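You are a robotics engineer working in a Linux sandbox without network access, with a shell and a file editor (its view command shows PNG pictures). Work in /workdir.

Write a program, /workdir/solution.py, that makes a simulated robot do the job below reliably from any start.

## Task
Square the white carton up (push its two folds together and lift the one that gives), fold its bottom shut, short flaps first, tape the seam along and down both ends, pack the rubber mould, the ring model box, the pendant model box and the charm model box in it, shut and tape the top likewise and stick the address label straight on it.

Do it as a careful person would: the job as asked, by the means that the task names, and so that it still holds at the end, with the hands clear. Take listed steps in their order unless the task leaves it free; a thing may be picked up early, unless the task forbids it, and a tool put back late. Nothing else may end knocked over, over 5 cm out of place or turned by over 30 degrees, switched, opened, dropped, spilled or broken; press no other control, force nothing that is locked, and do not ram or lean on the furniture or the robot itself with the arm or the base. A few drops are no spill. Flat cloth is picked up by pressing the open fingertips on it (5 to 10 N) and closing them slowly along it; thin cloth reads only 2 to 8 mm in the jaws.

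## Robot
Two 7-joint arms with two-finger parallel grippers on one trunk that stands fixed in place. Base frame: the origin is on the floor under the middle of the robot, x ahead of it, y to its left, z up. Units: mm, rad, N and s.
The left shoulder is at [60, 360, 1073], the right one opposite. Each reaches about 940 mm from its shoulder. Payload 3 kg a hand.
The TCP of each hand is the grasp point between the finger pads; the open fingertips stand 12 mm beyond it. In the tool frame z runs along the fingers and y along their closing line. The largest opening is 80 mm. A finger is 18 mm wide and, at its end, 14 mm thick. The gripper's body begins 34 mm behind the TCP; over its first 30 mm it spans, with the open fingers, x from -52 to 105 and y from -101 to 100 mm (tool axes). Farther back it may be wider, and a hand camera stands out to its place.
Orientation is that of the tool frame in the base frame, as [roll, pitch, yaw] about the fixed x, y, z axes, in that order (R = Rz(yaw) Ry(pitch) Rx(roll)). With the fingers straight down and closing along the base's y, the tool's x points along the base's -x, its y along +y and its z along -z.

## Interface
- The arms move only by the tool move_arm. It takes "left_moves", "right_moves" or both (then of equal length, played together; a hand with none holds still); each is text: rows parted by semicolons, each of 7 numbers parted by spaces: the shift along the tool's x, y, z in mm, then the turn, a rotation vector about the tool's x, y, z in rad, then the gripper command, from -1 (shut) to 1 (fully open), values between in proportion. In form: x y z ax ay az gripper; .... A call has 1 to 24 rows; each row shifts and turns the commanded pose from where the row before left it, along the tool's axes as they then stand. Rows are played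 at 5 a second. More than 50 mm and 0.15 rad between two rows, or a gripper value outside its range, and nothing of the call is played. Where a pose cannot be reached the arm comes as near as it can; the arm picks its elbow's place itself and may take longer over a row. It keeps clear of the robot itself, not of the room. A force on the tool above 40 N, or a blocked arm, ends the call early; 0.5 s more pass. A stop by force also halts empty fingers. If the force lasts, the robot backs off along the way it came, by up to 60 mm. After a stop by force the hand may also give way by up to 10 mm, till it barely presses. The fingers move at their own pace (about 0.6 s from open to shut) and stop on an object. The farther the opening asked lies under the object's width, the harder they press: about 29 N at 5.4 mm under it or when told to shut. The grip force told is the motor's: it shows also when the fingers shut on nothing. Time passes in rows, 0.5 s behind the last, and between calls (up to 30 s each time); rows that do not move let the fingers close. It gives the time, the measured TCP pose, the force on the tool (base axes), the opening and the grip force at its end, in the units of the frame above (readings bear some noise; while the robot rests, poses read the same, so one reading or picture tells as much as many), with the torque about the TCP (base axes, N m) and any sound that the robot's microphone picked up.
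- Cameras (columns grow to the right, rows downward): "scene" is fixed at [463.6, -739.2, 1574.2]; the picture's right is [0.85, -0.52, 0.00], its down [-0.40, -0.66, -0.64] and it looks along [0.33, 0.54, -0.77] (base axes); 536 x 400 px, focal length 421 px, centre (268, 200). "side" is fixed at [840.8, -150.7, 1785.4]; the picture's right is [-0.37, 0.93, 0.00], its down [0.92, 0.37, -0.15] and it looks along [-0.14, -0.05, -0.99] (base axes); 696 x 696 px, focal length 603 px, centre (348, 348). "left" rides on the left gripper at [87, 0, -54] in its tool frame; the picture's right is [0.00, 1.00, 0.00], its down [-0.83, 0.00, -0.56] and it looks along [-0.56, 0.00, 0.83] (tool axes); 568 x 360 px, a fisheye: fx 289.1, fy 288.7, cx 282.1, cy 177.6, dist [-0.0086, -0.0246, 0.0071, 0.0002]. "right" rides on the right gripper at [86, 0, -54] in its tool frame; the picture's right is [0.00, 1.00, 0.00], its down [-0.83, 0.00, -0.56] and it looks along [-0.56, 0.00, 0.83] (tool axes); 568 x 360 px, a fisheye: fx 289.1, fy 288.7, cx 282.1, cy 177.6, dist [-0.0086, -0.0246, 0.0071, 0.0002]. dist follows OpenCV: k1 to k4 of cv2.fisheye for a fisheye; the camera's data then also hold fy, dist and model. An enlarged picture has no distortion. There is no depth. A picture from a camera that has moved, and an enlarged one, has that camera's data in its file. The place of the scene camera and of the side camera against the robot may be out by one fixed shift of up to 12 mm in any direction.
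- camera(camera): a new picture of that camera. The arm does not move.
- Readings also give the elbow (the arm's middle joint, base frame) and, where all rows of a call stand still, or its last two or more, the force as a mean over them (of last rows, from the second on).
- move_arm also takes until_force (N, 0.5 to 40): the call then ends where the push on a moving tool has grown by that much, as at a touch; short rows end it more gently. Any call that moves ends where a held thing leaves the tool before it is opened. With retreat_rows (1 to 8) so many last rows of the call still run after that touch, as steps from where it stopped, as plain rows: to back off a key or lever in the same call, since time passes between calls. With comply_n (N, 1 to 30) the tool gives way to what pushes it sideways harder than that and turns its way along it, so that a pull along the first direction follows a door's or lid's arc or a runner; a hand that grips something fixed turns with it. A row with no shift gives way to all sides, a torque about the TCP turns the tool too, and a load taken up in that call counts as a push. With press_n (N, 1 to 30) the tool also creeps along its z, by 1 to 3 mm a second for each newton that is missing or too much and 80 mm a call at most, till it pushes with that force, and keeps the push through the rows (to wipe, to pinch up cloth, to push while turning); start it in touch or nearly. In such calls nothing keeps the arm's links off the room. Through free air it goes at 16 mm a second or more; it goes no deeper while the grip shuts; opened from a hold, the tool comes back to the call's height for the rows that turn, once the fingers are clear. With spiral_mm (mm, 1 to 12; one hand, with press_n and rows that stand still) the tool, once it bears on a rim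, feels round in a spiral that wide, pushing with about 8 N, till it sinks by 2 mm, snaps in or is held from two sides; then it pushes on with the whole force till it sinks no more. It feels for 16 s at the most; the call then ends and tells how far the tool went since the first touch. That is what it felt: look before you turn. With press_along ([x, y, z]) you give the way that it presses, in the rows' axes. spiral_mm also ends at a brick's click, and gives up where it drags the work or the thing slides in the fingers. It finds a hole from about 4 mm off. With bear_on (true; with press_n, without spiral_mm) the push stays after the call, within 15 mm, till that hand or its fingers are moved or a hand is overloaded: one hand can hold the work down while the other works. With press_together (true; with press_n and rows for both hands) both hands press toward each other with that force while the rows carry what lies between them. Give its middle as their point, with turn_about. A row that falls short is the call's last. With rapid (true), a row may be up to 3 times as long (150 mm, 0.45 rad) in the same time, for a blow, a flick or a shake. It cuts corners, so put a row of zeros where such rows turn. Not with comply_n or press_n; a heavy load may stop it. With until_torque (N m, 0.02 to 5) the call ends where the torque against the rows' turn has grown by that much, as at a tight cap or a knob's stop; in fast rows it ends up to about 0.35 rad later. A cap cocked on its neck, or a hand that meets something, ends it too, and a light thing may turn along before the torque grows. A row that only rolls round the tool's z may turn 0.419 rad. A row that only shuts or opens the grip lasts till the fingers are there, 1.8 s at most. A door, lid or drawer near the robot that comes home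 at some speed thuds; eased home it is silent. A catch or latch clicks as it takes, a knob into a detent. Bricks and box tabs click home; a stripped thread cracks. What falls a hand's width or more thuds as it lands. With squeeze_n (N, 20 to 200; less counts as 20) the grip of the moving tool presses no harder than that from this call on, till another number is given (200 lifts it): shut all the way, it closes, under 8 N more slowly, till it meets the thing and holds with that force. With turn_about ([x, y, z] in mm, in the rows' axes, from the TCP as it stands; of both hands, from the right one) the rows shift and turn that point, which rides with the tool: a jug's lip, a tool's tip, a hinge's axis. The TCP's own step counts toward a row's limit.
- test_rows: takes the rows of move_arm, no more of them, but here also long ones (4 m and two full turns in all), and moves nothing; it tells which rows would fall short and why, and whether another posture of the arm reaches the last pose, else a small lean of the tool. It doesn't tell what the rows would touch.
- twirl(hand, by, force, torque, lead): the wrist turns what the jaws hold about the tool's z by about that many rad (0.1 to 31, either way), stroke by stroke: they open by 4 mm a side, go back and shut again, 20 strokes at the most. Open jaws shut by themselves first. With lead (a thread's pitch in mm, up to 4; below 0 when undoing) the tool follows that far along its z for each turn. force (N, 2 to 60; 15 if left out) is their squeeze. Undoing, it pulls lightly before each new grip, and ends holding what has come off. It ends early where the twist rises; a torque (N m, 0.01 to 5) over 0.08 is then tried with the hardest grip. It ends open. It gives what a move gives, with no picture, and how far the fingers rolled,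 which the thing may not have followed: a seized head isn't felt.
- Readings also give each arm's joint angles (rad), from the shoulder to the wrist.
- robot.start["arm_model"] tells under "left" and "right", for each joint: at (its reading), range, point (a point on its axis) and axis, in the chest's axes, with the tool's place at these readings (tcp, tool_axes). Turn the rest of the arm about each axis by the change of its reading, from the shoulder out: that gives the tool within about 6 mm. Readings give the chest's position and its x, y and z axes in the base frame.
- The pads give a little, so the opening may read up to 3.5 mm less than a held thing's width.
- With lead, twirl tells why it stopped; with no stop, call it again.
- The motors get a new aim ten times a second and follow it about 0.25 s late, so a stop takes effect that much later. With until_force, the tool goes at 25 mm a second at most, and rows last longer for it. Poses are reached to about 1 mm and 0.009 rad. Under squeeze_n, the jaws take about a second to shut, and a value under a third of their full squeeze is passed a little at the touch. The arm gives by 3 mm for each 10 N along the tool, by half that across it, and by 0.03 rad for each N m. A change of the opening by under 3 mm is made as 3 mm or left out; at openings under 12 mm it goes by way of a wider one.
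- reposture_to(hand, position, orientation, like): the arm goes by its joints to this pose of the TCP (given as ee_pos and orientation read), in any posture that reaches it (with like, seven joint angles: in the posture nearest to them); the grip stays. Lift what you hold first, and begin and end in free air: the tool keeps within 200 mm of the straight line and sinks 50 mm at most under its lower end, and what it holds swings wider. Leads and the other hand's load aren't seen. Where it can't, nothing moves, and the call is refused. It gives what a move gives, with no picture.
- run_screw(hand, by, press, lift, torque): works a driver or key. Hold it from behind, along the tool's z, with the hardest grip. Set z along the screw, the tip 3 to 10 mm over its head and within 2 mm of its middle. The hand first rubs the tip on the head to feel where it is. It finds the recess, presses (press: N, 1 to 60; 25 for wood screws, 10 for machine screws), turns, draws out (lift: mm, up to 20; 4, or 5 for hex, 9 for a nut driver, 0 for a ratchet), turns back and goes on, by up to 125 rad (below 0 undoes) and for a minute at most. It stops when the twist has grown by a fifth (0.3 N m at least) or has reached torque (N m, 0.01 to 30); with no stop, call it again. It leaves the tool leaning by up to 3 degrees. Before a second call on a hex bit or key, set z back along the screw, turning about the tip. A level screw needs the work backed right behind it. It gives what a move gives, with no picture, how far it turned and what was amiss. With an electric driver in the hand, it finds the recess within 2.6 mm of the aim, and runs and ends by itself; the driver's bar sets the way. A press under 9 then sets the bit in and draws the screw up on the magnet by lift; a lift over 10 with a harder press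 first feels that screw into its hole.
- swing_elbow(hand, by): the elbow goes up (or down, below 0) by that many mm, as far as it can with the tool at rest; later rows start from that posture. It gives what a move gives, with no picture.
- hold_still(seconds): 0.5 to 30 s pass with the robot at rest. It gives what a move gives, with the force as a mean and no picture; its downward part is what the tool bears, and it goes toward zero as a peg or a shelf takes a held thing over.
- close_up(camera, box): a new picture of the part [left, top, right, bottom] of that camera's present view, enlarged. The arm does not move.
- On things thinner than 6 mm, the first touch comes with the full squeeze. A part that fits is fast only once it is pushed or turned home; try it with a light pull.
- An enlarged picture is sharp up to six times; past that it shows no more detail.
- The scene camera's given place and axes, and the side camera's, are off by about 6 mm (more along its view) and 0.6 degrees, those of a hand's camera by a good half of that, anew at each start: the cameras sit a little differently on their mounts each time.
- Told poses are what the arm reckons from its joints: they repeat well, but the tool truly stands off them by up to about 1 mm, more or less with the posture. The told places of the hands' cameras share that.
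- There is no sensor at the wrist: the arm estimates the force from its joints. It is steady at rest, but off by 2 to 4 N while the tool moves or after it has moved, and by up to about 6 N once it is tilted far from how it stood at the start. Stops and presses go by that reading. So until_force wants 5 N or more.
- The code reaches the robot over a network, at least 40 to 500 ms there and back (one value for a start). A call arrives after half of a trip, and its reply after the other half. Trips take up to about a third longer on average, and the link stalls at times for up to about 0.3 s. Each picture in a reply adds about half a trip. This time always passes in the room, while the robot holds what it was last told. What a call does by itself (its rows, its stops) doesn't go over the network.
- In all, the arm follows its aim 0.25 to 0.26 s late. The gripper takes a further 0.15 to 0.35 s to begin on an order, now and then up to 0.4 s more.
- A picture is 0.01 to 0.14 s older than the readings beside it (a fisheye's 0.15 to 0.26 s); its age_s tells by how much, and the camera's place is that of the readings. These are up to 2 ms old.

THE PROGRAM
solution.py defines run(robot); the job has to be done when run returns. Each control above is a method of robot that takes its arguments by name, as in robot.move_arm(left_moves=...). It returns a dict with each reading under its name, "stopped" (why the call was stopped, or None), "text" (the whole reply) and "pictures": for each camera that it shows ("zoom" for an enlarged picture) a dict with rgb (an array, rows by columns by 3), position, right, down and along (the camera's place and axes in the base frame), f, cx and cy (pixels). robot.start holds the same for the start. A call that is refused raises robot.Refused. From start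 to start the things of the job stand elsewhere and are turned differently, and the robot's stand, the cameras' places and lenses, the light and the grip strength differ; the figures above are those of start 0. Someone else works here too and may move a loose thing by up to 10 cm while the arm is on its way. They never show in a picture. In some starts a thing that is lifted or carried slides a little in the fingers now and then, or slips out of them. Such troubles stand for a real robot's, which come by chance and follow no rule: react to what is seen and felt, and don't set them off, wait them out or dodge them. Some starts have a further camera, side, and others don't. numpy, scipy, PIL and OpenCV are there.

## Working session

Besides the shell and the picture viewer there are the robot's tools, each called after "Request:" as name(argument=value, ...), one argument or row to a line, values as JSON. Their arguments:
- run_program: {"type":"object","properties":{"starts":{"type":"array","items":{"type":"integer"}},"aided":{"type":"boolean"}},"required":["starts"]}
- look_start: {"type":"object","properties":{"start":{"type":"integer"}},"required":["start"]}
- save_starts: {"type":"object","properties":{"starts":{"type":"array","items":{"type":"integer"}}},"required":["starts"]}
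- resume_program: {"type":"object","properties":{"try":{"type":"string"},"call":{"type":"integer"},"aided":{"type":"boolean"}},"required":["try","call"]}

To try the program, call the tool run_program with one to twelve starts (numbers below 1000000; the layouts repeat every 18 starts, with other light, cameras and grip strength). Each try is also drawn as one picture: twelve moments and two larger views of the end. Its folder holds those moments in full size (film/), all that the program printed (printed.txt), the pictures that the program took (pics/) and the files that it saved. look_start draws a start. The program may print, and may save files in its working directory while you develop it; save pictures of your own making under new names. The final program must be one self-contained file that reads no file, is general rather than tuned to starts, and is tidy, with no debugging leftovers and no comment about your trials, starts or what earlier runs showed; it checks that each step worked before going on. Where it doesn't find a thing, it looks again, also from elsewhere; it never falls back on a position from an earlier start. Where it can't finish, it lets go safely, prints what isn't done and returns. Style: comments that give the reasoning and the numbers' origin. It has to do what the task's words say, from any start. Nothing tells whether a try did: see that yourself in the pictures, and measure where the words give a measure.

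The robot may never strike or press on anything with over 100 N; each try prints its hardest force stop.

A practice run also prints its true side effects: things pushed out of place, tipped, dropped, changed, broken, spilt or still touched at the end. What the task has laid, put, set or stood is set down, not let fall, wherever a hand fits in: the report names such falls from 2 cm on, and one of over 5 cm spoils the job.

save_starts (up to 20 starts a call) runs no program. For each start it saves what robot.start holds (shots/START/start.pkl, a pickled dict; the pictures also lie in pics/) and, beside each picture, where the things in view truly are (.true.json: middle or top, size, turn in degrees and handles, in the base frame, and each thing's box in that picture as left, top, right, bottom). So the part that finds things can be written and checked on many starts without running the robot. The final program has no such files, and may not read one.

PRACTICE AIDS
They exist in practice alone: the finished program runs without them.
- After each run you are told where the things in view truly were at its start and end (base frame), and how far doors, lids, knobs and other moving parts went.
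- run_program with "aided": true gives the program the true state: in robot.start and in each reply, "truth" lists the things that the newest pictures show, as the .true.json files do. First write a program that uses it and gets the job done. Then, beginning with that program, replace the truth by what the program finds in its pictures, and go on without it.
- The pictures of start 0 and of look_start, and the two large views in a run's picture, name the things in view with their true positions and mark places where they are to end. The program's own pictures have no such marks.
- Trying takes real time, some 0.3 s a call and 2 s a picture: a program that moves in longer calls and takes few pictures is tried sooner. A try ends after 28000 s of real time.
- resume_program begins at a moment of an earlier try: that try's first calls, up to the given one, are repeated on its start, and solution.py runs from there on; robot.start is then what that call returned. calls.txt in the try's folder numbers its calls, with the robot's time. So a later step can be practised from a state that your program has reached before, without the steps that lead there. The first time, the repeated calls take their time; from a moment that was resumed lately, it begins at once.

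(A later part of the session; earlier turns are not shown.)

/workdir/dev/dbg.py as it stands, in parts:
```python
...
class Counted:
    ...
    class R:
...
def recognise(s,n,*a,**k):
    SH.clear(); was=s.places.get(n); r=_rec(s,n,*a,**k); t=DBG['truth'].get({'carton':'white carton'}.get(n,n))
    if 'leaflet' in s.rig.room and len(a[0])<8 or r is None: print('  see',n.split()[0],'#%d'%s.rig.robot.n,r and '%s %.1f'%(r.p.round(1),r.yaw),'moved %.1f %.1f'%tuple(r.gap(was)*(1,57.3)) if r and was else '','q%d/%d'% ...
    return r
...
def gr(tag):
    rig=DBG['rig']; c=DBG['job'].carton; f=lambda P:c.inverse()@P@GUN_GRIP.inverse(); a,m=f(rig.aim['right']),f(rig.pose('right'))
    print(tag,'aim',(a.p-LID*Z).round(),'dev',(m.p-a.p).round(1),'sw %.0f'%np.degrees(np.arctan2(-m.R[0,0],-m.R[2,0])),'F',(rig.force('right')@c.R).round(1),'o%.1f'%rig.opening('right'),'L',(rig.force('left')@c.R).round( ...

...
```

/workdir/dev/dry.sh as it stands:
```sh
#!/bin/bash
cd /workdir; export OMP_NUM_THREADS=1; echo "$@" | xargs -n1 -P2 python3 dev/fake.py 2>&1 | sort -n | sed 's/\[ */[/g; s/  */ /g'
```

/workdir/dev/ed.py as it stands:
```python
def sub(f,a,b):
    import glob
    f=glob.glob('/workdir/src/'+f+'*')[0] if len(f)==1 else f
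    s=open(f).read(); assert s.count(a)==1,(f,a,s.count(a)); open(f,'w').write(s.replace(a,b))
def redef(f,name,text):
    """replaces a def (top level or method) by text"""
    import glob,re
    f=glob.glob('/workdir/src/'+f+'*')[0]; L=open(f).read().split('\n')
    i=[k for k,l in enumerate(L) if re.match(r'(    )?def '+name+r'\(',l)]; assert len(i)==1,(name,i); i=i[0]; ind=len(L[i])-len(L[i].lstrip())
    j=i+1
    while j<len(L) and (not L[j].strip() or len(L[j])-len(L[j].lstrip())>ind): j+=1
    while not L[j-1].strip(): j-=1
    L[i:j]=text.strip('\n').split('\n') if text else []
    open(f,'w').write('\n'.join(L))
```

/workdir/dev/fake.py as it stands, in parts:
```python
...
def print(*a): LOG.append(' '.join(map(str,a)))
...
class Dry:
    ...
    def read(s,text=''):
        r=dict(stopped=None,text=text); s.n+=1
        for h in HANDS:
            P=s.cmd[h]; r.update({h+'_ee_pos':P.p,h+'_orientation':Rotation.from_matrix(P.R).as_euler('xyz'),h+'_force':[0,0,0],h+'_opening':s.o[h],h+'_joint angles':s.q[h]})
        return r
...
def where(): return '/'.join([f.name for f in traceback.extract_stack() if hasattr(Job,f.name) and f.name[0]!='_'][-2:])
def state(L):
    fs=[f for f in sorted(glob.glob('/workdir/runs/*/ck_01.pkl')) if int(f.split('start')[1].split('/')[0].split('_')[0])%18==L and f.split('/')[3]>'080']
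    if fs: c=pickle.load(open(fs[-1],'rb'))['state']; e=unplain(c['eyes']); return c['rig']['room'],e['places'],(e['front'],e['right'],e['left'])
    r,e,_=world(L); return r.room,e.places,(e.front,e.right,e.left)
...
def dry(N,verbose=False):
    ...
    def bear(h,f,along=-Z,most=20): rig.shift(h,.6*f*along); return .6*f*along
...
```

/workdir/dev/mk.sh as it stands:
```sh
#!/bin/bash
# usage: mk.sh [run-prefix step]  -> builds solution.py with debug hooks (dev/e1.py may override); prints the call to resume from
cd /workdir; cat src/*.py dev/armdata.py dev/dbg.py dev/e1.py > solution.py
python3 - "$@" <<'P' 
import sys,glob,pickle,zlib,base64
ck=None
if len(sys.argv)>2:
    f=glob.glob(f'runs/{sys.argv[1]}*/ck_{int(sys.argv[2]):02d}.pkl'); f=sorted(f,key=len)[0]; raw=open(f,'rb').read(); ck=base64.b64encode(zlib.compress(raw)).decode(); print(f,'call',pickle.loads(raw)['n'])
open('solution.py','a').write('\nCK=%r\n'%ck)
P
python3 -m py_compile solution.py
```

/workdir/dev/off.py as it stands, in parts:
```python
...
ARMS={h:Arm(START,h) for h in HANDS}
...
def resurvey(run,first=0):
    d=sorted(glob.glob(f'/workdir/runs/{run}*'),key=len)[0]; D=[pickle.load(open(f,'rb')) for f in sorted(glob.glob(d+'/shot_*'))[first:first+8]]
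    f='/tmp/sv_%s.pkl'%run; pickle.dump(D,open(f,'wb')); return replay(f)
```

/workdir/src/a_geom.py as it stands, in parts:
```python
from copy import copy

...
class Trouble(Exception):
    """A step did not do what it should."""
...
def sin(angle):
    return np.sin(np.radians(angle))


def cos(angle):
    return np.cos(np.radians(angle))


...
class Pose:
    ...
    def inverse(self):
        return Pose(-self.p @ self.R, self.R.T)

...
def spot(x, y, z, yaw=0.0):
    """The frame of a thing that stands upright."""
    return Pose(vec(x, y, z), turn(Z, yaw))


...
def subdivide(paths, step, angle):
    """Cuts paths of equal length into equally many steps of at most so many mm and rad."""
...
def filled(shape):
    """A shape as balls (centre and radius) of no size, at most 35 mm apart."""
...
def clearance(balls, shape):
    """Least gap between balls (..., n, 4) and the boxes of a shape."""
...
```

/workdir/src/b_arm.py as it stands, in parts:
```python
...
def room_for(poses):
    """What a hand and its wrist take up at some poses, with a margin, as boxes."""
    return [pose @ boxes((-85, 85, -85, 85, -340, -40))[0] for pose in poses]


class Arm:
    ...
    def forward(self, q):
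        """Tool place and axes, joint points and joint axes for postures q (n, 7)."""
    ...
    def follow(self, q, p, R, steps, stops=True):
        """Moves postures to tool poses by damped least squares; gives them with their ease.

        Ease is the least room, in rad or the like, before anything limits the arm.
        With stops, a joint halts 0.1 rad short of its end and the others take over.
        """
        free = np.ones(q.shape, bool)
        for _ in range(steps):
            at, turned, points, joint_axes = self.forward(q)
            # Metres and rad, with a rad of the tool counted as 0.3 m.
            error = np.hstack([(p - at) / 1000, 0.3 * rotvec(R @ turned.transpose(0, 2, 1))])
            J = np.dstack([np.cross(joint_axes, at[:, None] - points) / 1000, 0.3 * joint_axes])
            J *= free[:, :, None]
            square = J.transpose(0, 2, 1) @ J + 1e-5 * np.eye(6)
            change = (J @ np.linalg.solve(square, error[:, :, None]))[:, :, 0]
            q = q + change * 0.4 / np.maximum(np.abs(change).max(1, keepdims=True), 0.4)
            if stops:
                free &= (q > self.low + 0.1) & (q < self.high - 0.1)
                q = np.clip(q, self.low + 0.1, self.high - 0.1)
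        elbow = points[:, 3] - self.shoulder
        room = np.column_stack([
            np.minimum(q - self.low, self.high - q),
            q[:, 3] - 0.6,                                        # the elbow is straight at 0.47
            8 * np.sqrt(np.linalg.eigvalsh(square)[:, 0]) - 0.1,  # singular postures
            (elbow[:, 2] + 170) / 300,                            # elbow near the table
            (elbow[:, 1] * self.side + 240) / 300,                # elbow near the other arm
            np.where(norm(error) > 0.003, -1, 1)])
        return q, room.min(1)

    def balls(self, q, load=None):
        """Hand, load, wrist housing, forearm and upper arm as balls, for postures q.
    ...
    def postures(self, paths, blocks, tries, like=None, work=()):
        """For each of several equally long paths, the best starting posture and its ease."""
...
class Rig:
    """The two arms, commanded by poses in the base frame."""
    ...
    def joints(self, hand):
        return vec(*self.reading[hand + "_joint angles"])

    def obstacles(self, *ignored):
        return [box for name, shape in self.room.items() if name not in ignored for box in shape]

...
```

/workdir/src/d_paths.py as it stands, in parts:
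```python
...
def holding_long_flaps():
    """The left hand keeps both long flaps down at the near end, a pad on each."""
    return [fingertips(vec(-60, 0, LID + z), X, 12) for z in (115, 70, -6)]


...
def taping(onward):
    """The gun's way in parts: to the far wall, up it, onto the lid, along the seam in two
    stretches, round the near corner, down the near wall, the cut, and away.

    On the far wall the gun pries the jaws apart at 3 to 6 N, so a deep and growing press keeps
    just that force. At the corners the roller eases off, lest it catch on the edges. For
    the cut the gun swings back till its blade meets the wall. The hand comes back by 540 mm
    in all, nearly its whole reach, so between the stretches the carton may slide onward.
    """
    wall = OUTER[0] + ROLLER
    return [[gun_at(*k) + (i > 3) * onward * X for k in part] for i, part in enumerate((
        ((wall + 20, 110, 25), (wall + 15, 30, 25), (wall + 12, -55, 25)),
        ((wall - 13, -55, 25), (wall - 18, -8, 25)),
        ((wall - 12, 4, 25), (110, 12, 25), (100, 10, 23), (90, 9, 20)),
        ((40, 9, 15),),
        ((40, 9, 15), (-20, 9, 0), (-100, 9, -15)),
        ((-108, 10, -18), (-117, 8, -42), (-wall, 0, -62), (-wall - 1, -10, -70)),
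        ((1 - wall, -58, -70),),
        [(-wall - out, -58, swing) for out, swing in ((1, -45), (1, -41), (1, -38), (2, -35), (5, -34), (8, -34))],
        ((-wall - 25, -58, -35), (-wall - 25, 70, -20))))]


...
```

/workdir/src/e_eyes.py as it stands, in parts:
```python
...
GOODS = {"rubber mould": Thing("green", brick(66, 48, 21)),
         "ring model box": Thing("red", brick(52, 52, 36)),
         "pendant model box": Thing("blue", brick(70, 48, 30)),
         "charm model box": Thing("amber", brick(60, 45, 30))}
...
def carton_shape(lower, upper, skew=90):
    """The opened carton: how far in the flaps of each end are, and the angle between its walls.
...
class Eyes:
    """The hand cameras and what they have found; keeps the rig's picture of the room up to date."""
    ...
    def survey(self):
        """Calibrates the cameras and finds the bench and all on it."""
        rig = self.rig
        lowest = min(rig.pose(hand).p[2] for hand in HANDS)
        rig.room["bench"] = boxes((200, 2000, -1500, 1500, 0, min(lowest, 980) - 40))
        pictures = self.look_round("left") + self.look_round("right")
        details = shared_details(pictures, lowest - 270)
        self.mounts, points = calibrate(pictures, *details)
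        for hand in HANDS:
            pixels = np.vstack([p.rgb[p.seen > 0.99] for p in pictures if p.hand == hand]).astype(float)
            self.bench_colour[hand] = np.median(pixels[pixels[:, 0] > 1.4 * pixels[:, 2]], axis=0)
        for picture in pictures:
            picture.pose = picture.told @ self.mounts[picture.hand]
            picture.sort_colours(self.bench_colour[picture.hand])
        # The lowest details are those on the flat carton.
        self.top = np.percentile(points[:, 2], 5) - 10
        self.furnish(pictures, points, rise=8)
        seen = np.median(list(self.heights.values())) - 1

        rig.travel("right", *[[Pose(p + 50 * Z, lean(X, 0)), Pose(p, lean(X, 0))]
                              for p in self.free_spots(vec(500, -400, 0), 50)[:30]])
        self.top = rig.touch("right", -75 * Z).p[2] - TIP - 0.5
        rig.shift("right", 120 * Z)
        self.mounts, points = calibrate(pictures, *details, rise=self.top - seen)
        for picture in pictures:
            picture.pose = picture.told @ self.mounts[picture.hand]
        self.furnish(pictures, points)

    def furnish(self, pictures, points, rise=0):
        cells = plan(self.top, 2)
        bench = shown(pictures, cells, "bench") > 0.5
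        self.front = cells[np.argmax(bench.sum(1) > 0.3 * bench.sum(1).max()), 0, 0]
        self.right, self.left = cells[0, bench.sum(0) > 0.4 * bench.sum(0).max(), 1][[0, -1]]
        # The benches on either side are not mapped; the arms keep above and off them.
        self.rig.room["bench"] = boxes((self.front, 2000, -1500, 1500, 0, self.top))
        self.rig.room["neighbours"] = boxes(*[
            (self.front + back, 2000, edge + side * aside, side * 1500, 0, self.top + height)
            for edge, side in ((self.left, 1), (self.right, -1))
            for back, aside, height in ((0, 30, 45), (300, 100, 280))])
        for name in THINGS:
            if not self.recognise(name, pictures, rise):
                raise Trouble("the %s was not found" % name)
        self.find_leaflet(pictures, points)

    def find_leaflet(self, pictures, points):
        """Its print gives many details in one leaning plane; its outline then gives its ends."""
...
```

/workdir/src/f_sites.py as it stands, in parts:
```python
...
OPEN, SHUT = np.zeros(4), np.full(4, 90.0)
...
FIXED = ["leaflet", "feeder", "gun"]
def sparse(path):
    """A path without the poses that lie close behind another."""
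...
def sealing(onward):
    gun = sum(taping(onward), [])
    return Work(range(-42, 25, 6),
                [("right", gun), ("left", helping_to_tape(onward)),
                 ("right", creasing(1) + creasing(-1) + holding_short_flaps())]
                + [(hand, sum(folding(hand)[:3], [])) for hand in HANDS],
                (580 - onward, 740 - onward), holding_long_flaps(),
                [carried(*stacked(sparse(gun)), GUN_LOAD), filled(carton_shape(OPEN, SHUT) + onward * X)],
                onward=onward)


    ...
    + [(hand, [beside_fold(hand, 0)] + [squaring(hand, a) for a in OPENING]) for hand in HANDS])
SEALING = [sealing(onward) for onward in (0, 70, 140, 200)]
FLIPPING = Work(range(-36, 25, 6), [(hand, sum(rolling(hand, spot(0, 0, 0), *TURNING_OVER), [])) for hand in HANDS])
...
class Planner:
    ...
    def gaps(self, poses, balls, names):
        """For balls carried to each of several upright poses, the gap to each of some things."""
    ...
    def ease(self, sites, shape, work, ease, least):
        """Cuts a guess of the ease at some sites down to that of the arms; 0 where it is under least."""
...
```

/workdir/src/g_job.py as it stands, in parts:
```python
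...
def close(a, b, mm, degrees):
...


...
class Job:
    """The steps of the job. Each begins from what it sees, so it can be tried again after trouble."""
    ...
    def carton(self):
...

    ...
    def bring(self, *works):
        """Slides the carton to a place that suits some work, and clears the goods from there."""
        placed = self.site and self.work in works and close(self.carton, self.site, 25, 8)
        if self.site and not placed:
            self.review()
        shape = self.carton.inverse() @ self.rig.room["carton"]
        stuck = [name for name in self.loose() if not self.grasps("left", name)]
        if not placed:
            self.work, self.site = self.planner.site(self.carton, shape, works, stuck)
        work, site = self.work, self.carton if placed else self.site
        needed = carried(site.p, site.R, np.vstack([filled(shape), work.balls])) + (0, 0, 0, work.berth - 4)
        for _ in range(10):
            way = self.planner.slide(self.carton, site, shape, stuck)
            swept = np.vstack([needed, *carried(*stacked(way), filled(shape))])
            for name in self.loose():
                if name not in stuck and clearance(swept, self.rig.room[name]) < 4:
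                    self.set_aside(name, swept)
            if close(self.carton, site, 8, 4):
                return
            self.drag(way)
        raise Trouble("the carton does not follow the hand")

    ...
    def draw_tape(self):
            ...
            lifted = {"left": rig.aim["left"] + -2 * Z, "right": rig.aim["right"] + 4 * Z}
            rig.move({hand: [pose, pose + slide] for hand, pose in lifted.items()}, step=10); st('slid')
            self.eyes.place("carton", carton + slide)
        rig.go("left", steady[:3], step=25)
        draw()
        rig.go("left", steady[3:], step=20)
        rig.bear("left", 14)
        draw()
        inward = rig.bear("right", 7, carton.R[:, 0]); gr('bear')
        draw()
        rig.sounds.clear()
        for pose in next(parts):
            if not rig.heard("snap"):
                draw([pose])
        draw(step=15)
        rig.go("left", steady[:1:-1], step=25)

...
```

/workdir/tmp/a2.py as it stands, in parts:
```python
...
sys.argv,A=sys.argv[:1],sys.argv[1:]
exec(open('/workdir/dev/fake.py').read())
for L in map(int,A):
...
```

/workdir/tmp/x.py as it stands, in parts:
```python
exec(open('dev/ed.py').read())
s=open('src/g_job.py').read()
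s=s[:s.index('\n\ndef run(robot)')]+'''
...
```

View /workdir/tmp/m.png

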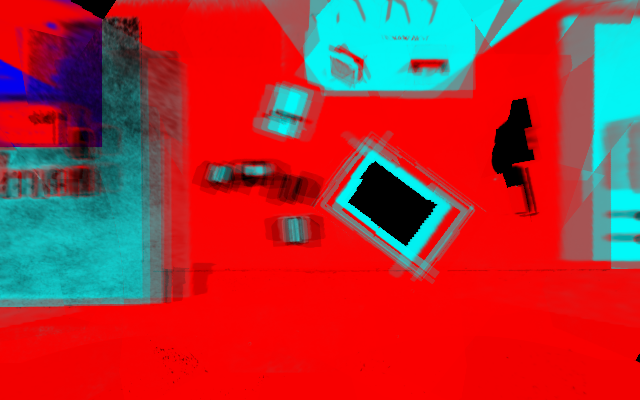

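```bash
cd /workdir && python3 - <<'P'
exec(open('dev/ed.py').read())
sub('e','''        # The lowest details are those on the flat carton.
        self.top = np.percentile(points[:, 2], 5) - 10
''','''        # The lowest details are those on the flat carton, whose outline then tells the height better.
        self.top = np.percentile(points[:, 2], 5) - 5
        if self.recognise("carton", pictures, rise=12):
            self.top = self.heights["carton"]
''')
P
cat > tmp/a1.py <<'P'
import sys
exec(open('/workdir/dev/off.py').read())
_r=Eyes.recognise; Z0=[]
def rec(s,n,p,rise=2):
    if n=='carton': Z0.append(round(float(s.top),1))
    return _r(s,n,p,rise)
Eyes.recognise=rec
for r in sys.argv[1:]:
    SH.clear(); Z0.clear()
    try: resurvey(r); print(r,Z0,SH)
    except Trouble as t: print(r,t,Z0,SH)
P
export OMP_NUM_THREADS=1; ls runs | grep -E '^08[57]' | xargs -n3 -P2 python3 tmp/a1.py; dev/dry.sh 7 15
```

```text
085_start10 [747.7, 747.7, 740.0] [0, 0, 0, 0, 86, 98, 82, 84, 73, 71, 69, 72, 66, 72, 74, 74, 86, 91, 0, 85, 98, 85, 84, 69, 70, 64, 64, 70, 64, 70, 69, 70, 88, 81, 0]
085_start11 [738.1, 738.1, 740.0] [0, 0, 0, 0, 92, 98, 91, 97, 87, 90, 85, 0, 94, 98, 93, 96, 85, 91, 83, 0]
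085_start16 [743.0, 743.0, 740.0] [0, 0, 0, 0, 89, 98, 88, 94, 86, 90, 89, 0, 88, 98, 87, 93, 84, 90, 88, 0]
085_start2 [744.8, 744.8, 740.0] [0, 0, 0, 0, 96, 98, 96, 96, 93, 89, 88, 0, 94, 98, 96, 89, 83, 81, 78, 78, 43, 78, 43, 34, 26, 28, 76, 0]
087_start18 [728.8, 728.8, 740.0] [0, 0, 0, 0, 93, 98, 94, 95, 91, 92, 86, 0, 94, 98, 93, 96, 92, 92, 86, 0]
087_start19 [732.4, 732.4, 740.0] [0, 0, 0, 0, 85, 98, 84, 73, 37, 39, 73, 73, 36, 72, 39, 82, 86, 89, 0, 85, 98, 82, 74, 74, 39, 74, 39, 74, 38, 35, 39, 81, 85, 90, 0]
087_start24 [740.5, 740.5, 740.0] [0, 0, 0, 0, 87, 98, 90, 95, 92, 90, 95, 0, 87, 98, 91, 93, 92, 88, 92, 0]
087_start25 [726.7, 726.7, 740.0] [0, 0, 0, 0, 89, 98, 88, 92, 83, 92, 81, 0, 88, 97, 90, 91, 80, 79, 79, 36, 79, 36, 79, 37, 78, 71, 81, 0]
087_start21 [744.8, 744.8, 740.0] [0, 0, 0, 0, 82, 98, 94, 95, 87, 93, 40, 37, 93, 0, 81, 98, 94, 94, 87, 92, 91, 0]
087_start22 [744.6, 744.6, 740.0] [0, 0, 0, 0, 84, 98, 93, 96, 89, 89, 91, 0, 82, 97, 93, 95, 88, 77, 77, 38, 38, 75, 77, 60, 39, 76, 90, 0]
087_start23 [740.6, 740.6, 740.0] [0, 0, 0, 0, 93, 98, 97, 95, 91, 94, 91, 0, 93, 98, 96, 94, 90, 91, 87, 0]
7 FAIL tape the bottom: the right arm cannot reach its work @tape/travel 47s n185 ease 0.31 l:erect/lock arms 80 stand_up/look_over hit 8 charm stand_up/roll | 642,-180,-101 e25; rub pen 642,-140,-17 e8;
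15 FAIL fold the bottom shut: the left arm cannot reach its work @fold/stand_by_flaps/take_stand/travel 45s n178 ease -0.1 l:fold/fold_long_flap arms 80 stand_up/look_over hit 16 feeder set_aside/pick | 645,-80,-95 e25; rub rin pen 660,-200,-23 e10;
```

```bash
cd /workdir && python3 - <<'P'
exec(open('dev/ed.py').read())
sub('e','''        # The lowest details are those on the flat carton, whose outline then tells the height better.
        self.top = np.percentile(points[:, 2], 5) - 5
        if self.recognise("carton", pictures, rise=12):
            self.top = self.heights["carton"]
        self.furnish(pictures, points, rise=8)
        seen = np.median(list(self.heights.values())) - 1
''','''        # The lowest details are those on the flat carton; each thing found then tells the height better.
        self.top = np.percentile(points[:, 2], 5) - 6
        self.furnish(pictures, points, rise=8)
        seen = self.top - 1
''')
sub('e','''                raise Trouble("the %s was not found" % name)
        self.find_leaflet''','''                raise Trouble("the %s was not found" % name)
            if rise:
                self.top = np.median(list(self.heights.values()))
        self.find_leaflet''')
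P
cat > tmp/a3.py <<'P'
import sys
sys.argv,A=sys.argv[:1],sys.argv[1:]
exec(open('/workdir/dev/fake.py').read())
def why(h,q,path,blocks):
    arm=ARMS[h]; worst=(9,); q=q[None]
    for i,P in enumerate(path):
        q,e=arm.follow(q,P.p[None],P.R[None],4); g=clearance(arm.balls(q)[:,-12:-4],blocks)[0]/50
        if min(e[0],g)<worst[0]: worst=(round(min(e[0],g),2),'i%d/%d'%(i,len(path)),'gap' if g<e[0] else 'kin',q[0].round(2),np.minimum(q[0]-arm.low,arm.high-q[0]).round(2))
    return worst
_t=Rig.travel
def travel(s,h,*paths,beside=()):
    if len(paths)==1 and len(paths[0])>5:
        fine=subdivide(paths,50,.2); B=s.obstacles()+room_for(beside); q,e=s.arms[h].postures(fine,B,96,s.joints(h))
        if e[0]<0.15 or s.gaps(h,q)[0]<15: builtins.print(A[0],where(),h,s.robot.job.carton.p.round(),round(s.robot.job.carton.yaw),e,s.gaps(h,q),*why(h,q[0],fine[0],B))
    return _t(s,h,*paths,beside=beside)
Rig.travel=travel
dry(int(A[0]))
P
export OMP_NUM_THREADS=1; (python3 tmp/a3.py 7 & python3 tmp/a3.py 15; wait) | cut -c1-220
```

```text
15 crease/take_stand left [ 664. -201.  864.] -24 [0.06] [86.11] 0.06 i16/17 kin [ 0.06  1.07  0.8   0.66  0.1   1.51 -1.5 ] [2.8  0.65 2.07 0.55 2.76 1.61 2.14]
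15 stand_by_flaps/take_stand left [ 663. -201.  864.] -25 [-0.06] [190.09] -0.08 i16/17 kin [ 0.19  1.08  0.52  0.52  0.33  1.59 -1.56] [2.68 0.64 2.34 0.41 2.53 1.53 2.09]
15 FAIL fold the bottom shut: the left arm cannot reach its work @fold/stand_by_flaps/take_stand/travel/travel 48s n178 ease -0.1 l:fold/fold_long_flap arms 80 stand_up/look_over hit 16 feeder set_aside/pick | 645,-80,-9
7 tape right [ 642. -137.  863.] -20 [-0.06] [54.24] -0.06 i23/33 kin [-1.72  0.34  2.35  2.88  2.76  0.94 -1.28] [1.14 1.39 0.52 0.16 0.1  1.51 2.37]
7 FAIL tape the bottom: the right arm cannot reach its work @tape/travel/travel 52s n185 ease 0.31 l:erect/lock arms 80 stand_up/look_over hit 8 charm stand_up/roll | 642,-180,-101 e25; rub pen 642,-140,-17 e8;
```

```bash
cd /workdir && python3 - <<'P'
exec(open('dev/ed.py').read())
sub('b','''            q[:, 3] - 0.6,                                        # the elbow is straight at 0.47
''','''            np.maximum(q[:, 3] - 0.47, 0) ** 2 - 0.01,            # reach to spare, in 100 mm
''')
P
cat > tmp/s2.py <<'P'
import sys
sys.argv,A=sys.argv[:1],sys.argv[1:]
exec(open('/workdir/dev/fake.py').read())
L=int(A[0]); z=int(A[1])
job=Job(Dry()); rig,e=job.rig,job.eyes; rig.room,e.places,(e.front,e.right,e.left)=state(L); e.top=740; P=job.planner
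shape=carton_shape(SHUT if z<800 else OPEN,OPEN); out='L%d front %d feeder %s\n'%(L,e.front,e.places['feeder'].p.round())
for o in map(int,A[2:]):
    w=sealing(o); balls=np.vstack([filled(shape),w.balls]); out+='z%d onward %d   (gun/help/rest/room) y=-360..0\n'%(z,o)
    for yaw in range(-30,3,8):
        x=e.front+20+85*cos(yaw)+50*abs(sin(yaw)); sites=[spot(x,y,z,yaw) for y in range(-360,1,60)]
        room=P.gaps(sites,balls,FIXED).min(0)
        es=[rig.arms[h].postures([s@path for s in sites],rig.obstacles('carton',*GOODS),96,work=path[0].inverse()@[*shape,*(() if k else w.beside)])[1] for k,(h,path) in enumerate(w.paths)]
        out+='%d x%d '%(yaw,x)+' '.join('%d/%d/%d/%d'%(max(100*a,-9),max(100*c,-9),max(100*b,-9),min(max(r,-9),99)) for a,c,b,r in zip(es[0],es[1],np.min(es[2:],0),room))+'\n'
builtins.print(out)
P
export OMP_NUM_THREADS=1; (python3 tmp/s2.py 7 864 0 70 & python3 tmp/s2.py 15 864 0 70; wait)
```

```text
L15 front 530 feeder [856.  32. 740.]
z864 onward 0   (gun/help/rest/room) y=-360..0
-30 x648 4/-9/-9/44 -9/0/-9/92 -9/9/-9/99 -9/37/-9/99 -9/55/4/88 -9/63/16/42 -9/62/23/20
-22 x647 -9/-9/-9/53 -9/-3/-9/99 -9/31/17/99 -6/44/41/99 -9/55/53/77 -9/63/51/32 -9/58/26/11
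-14 x644 -9/-9/-9/72 -9/-9/0/99 -9/28/41/99 -9/44/60/99 -9/54/58/70 -9/62/45/34 -9/57/18/6
-6 x639 -9/-9/-4/95 -9/-9/21/99 -9/24/47/99 -9/42/61/99 -9/54/57/66 -9/57/41/21 -9/56/14/6
2 x636 -9/-9/0/99 -9/-9/33/99 -9/17/52/99 -9/40/63/99 -9/53/56/55 -9/53/38/13 -9/58/9/6
z864 onward 70   (gun/help/rest/room) y=-360..0
-30 x648 4/-9/-9/42 15/0/-9/73 20/-1/-9/99 -9/0/-9/99 -9/-4/4/88 -9/9/16/39 -9/26/23/-8
-22 x647 -9/-9/-9/36 -9/-3/-9/76 9/-3/17/99 17/0/41/99 16/26/53/75 -9/46/51/22 -9/56/26/-9
-14 x644 -9/-9/-9/34 -9/-9/0/89 -9/0/41/99 -9/24/60/99 -9/45/58/57 -9/55/45/-1 -9/64/18/-8
-6 x639 -9/-9/-4/50 -9/-9/21/99 -9/0/47/99 -9/31/61/93 -9/46/57/33 -9/56/41/3 -9/64/14/0
2 x636 -9/-9/0/72 -9/-9/33/99 -9/0/52/99 -9/33/63/70 -9/47/56/20 -9/58/38/3 -9/60/9/3

L7 front 527 feeder [894. -74. 739.]
z864 onward 0   (gun/help/rest/room) y=-360..0
-30 x646 6/-9/-9/99 -9/0/-9/99 -9/11/-9/99 -9/39/-9/79 -9/55/7/53 -7/64/19/28 -9/61/26/21
-22 x645 -9/-9/-9/99 -7/-1/-9/99 10/31/19/99 -5/45/43/75 -9/55/54/44 -9/63/52/12 -9/57/29/22
-14 x642 -9/-9/-9/99 -9/-9/1/99 -9/29/42/99 -9/44/60/74 -9/55/59/25 -9/61/47/11 -9/56/21/25
-6 x637 -9/-9/0/99 -9/-9/23/99 -9/25/47/99 -9/42/61/54 -9/55/58/21 -9/58/44/17 -9/57/16/29
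2 x634 -9/-9/-3/99 -9/-9/34/99 -9/18/52/89 -9/41/63/39 -9/54/57/18 -9/52/40/16 -9/57/11/34
z864 onward 70   (gun/help/rest/room) y=-360..0
-30 x646 6/-9/-9/81 15/0/-9/99 19/-1/-9/99 -9/0/-9/74 -9/-4/7/22 -7/11/19/4 -9/28/26/15
-22 x645 -9/-9/-9/94 -7/-1/-9/99 10/-3/19/99 19/0/43/54 15/28/54/9 -9/48/52/5 -9/57/29/22
-14 x642 -9/-9/-9/99 -9/-9/1/99 -9/0/42/88 -9/26/60/31 -9/45/59/4 -9/55/47/11 -9/64/21/25
-6 x637 -9/-9/0/99 -9/-9/23/99 -9/0/47/67 -9/31/61/24 -9/47/58/12 -9/57/44/17 -9/63/16/24
2 x634 -9/-9/-3/99 -9/-9/34/99 -9/0/52/52 -9/33/63/22 -9/48/57/18 -9/58/40/16 -9/61/11/23
```

```bash
cd /workdir && cat > tmp/s3.py <<'P'
import sys
sys.argv,A=sys.argv[:1],sys.argv[1:]
exec(open('/workdir/dev/fake.py').read())
job=Job(Dry()); rig,e=job.rig,job.eyes; rig.room,e.places,(e.front,e.right,e.left)=state(7); e.top=740; arm=rig.arms['right']
z=int(A[0]); shape=carton_shape(SHUT if z<800 else OPEN,OPEN)
for yaw,y in ((-14,-180),(-14,-120),(-22,-180),(-22,-120),(-6,-180),(-6,-240)):
    s=spot(645,y,z,yaw); B=rig.obstacles('carton',*GOODS)+list(s@np.array([*shape,*room_for(holding_long_flaps())])); T=taping(0); o=[]
    for P in (T[0][:1],T[0][1:2],T[0][2:],sum(T[1:4],[]),T[4],T[5],T[6],T[7],T[8],sum(T[4:],[])):
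        o.append(int(100*arm.postures([s@sparse(P)],B,96)[1][0]))
    q,ee=arm.postures([s@sparse(sum(T[1:],[]))],B,96)
    builtins.print(z,yaw,y,o,ee,q)
P
export OMP_NUM_THREADS=1; (python3 tmp/s3.py 864 & python3 tmp/s3.py 790; wait)
```

```text
790 -14 -180 [0, 9, 7, 32, 52, 15, 27, 37, 28, 12] [0.1] [[-0.48  1.25  0.82  1.04  0.67  1.1   1.66]]
790 -14 -120 [2, 12, 10, 34, 58, 22, 34, 42, 39, 14] [0.14] [[-0.2   1.13  0.42  1.03  1.1   1.17  1.56]]
790 -22 -180 [30, 40, 40, 58, 53, 16, 28, 35, 31, -7] [-0.07] [[ 0.36  1.11 -0.76  1.26  2.06  1.64  1.48]]
790 -22 -120 [33, 43, 44, 61, 56, 10, 31, 25, 29, -1] [-1.] [[-0.03  0.94  0.04  1.26  1.53  1.2   1.42]]
790 -6 -180 [-100, -100, -100, 0, 56, 14, 20, 25, 25, 13] [0.] [[-0.29  1.46  0.84  0.58  0.52  1.37  1.78]]
790 -6 -240 [-100, -100, -100, -100, 56, -7, 15, 21, 22, -100] [-1.] [[-0.15  1.56  0.11  0.2   1.21  1.65  1.81]]
864 -14 -180 [-100, 5, 12, 35, 53, 10, 21, 36, 24, 10] [0.1] [[-0.51  1.13  0.84  1.09  0.69  1.12  1.74]]
864 -14 -120 [-100, 8, 15, 36, 58, 18, 27, 34, 31, 13] [0.14] [[-0.44  1.14  0.88  1.11  0.68  1.02  1.75]]
864 -22 -180 [19, 34, 42, 51, 52, 12, 21, 30, 33, -5] [-0.06] [[-0.66  1.06  0.93  1.32  0.73  0.91  1.69]]
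864 -22 -120 [21, 37, 45, 50, 59, -3, 11, 24, 33, -100] [-1.] [[-0.01  0.82  0.01  1.3   1.51  1.22  1.51]]
864 -6 -180 [-100, -100, -100, 6, 58, 3, 16, 20, 20, -100] [-0.07] [[-0.11  1.48  0.52  0.2   0.83  1.56  1.93]]
864 -6 -240 [-100, -100, -100, 0, 59, 0, 10, 16, 18, -100] [-0.01] [[ 2.7  -1.53 -1.77  0.55 -0.02  1.45  1.98]]
```

```bash
cd /workdir && cat > tmp/s3.py <<'P'
import sys
sys.argv,A=sys.argv[:1],sys.argv[1:]
exec(open('/workdir/dev/fake.py').read())
job=Job(Dry()); rig,e=job.rig,job.eyes; rig.room,e.places,(e.front,e.right,e.left)=state(7); e.top=740; arm=rig.arms['right']
builtins.print(arm.low,arm.high)
z=864; shape=carton_shape(SHUT if z<800 else OPEN,OPEN)
for yaw,y in ((-14,-120),(-22,-120)):
    s=spot(645,y,z,yaw); B=rig.obstacles('carton',*GOODS)+list(s@np.array([*shape,*room_for(holding_long_flaps())])); T=taping(0); o=[]
    for P in ([T[0][2]],[T[3][0]],[T[4][2]],[T[5][1]],[T[5][3]],T[6]):
        q,ee=arm.postures([s@P],B,300); builtins.print(yaw,(s@P[0]).p.round(),ee,q[0],(arm.forward(q)[2][0,3]-arm.shoulder).round())
    q=arm.postures([s@sparse(sum(T[1:5],[]))],B,300)[0]
    for i,P in enumerate(s@sparse(sum(T[1:7],[]))):
        q,ee=arm.follow(q,P.p[None],P.R[None],5)
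        if i%3==0: builtins.print('   ',P.p.round(),ee,q[0],(arm.forward(q)[2][0,3]-arm.shoulder).round())
P
python3 tmp/s3.py
```

```text
[-2.86 -1.73 -2.86  0.1  -2.86 -0.58 -3.65] [2.86 1.73 2.86 3.04 2.86 3.12 2.08]
-14 [ 879. -175. 1012.] [0.16] [-0.43  1.36  1.12  0.88  0.32  1.05  1.92] [319. -65.  31.]
-14 [ 762. -146. 1092.] [0.74] [ 0.08  0.49 -0.02  1.63  1.5   1.25  1.33] [222.  16. 239.]
-14 [ 533.  -89. 1109.] [0.6] [ 1.58 -0.49 -1.14  2.44  1.61  0.54  0.53] [  76. -118.  295.]
-14 [ 437.  -65. 1081.] [0.46] [-1.4   0.88  1.98  2.58  2.41  0.21 -0.88] [ 113. -207.  225.]
-14 [371. -49. 998.] [0.23] [-1.29  1.01  1.66  2.8   2.63  0.55 -1.89] [ 152. -230.  175.]
-14 [373. -49. 950.] [0.27] [-1.19  1.17  1.41  2.76  2.54  0.55 -2.07] [ 185. -245.  111.]
    [ 855. -169. 1012.] [0.37] [-0.29  1.03  0.57  1.08  0.98  1.13  1.67] [307. -46. 102.]
    [ 793. -154. 1088.] [0.59] [-0.43  0.7   0.66  1.49  1.11  1.02  1.49] [252. -58. 200.]
    [ 658. -120. 1107.] [0.88] [-0.65  0.24  0.87  2.06  1.49  0.96  0.97] [139. -27. 294.]
    [ 533.  -89. 1109.] [0.53] [-0.67 -0.32  0.91  2.47  1.9   1.18  0.66] [  1.  82. 316.]
    [ 411.  -59. 1055.] [0.16] [-0.41 -0.71  1.    2.88  2.46  1.23 -0.04] [-131.  132.  269.]
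    [373. -49. 950.] [0.12] [ 0.27 -0.08  0.33  2.92  2.61  1.24 -1.05] [ 42.  39. 321.]
-22 [ 869. -207. 1012.] [0.46] [ 0.38  1.04 -0.71  1.15  2.01  1.53  1.62] [302.  62. 107.]
-22 [ 757. -162. 1092.] [0.78] [-0.02  0.41  0.11  1.75  1.55  1.08  1.29] [202.   4. 256.]
-22 [ 539.  -74. 1109.] [0.62] [ 1.47 -0.35 -0.99  2.42  1.94  0.53  0.41] [ 62. -72. 312.]
-22 [ 446.  -36. 1081.] [0.38] [ 0.58 -0.33  0.05  2.66  2.48  0.68 -0.26] [-22. -10. 326.]
-22 [384. -11. 998.] [-1.] [ 0.33 -0.2   0.42  2.84  2.76  0.99 -0.96] [  0.  36. 325.]
-22 [385. -12. 950.] [0.11] [-0.99  0.98  1.41  2.76  2.75  0.85 -2.05] [ 216. -182.  165.]
    [ 846. -198. 1012.] [0.57] [ 0.08  0.83 -0.12  1.29  1.59  1.27  1.51] [288.  12. 154.]
    [ 787. -174. 1088.] [0.7] [ 0.14  0.51 -0.13  1.62  1.6   1.19  1.38] [225.  22. 236.]
    [ 658. -122. 1107.] [0.72] [ 0.26  0.11 -0.07  2.12  1.74  0.98  0.93] [114.  24. 305.]
    [ 539.  -74. 1109.] [0.58] [ 0.37 -0.19  0.04  2.45  1.99  0.78  0.54] [ 19.  11. 326.]
    [ 422.  -27. 1055.] [0.21] [ 0.42 -0.32  0.26  2.73  2.66  0.78 -0.53] [-32.   9. 325.]
    [385. -12. 950.] [-0.02] [ 2.19 -0.73 -1.69  2.78  2.76  0.94 -1.81] [ 193. -131.  228.]
```

```bash
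cd /workdir && python3 - <<'P'
exec(open('dev/ed.py').read())
sub('d','''        ((wall + 20, 110, 25), (wall + 15, 30, 25), (wall + 12, -55, 25)),
        ((wall - 13, -55, 25), (wall - 18, -8, 25)),
        ((wall - 12, 4, 25), (110, 12, 25), (100, 10, 23), (90, 9, 20)),''','''        ((wall + 10, 105, 10), (wall + 12, 45, 20), (wall + 10, -55, 20)),
        ((wall - 13, -55, 20), (wall - 18, -8, 20)),
        ((wall - 12, 4, 22), (110, 12, 24), (100, 10, 23), (90, 9, 20)),''')
sub('f','(0, 70, 140, 200)','(0, 40, 80, 140, 200)')
sub('f','range(-42, 25, 6)','range(-32, 17, 4)')
sub('a','from copy import copy','from contextlib import suppress\nfrom copy import copy')
sub('g','''        inward = rig.bear("right", 7, carton.R[:, 0]); gr('bear')
''','''        start = rig.aim["right"].p
        with suppress(Trouble):     # a weak grip gives way at less, but at enough for the tape
            rig.bear("right", 7, carton.R[:, 0], 9)
        inward = rig.aim["right"].p - start; gr('bear')
''')
sub('g','''            if close(self.carton, site, 8, 4):
                return''','''            if close(self.carton, site, 4, 2) or close(self.carton, site, 8, 4) and self.planner.ease(
                    [self.carton], shape, work, np.ones(1), 0.15):
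                return''')
P
export OMP_NUM_THREADS=1; dev/dry.sh 7 15 3 10 | cut -c1-330
```

```text
3 ok 254s n751 ease 0.15 l:erect/lock arms 29 address/lay_label hit 7 feeder set_aside/pick | 435,-140,-95 e14; rub rin 530,-240,11 +140 e20; 450,-120,0 e20; rin pen 465,-140,-11 e25; rub! rin! pen! 530,-200,3 +140 e21; 600,-200,0 e25;
7 ok 135s n648 ease 0.05 l:address/take_label arms 29 address/lay_label hit 8 charm turn_over/roll | 642,-180,-101 e25; rub pen 657,-160,-19 +40 e21; 687,-180,0 e25; 672,-220,-29 e23; rin! 672,-140,-19 e23; 672,-140,-59 e25;
10 ok 296s n688 ease 0.19 l:erect/lock arms 29 address/lay_label hit 4 ring turn_over/roll | 477,-360,-113 e10; rin 515,-240,15 +140 e19; 477,-140,11 e25; cha 477,-160,-11 e25; pen! cha! 515,-220,11 +140 e24; 597,-200,0 e25;
15 ok 152s n693 ease 0.07 l:put/let_go arms 29 address/lay_label hit 4 ring turn_over/roll | 645,-80,-95 e25; rub rin pen 660,-140,-19 +40 e22; 675,-140,11 e25; 675,-280,-35 e25; rub! pen! 660,-180,-19 +40 e23; 705,-200,-59 e25;
```

```bash
cd /workdir && : > dev/e1.py && dev/mk.sh && wc -l solution.py
```

```text
2150 solution.py
```

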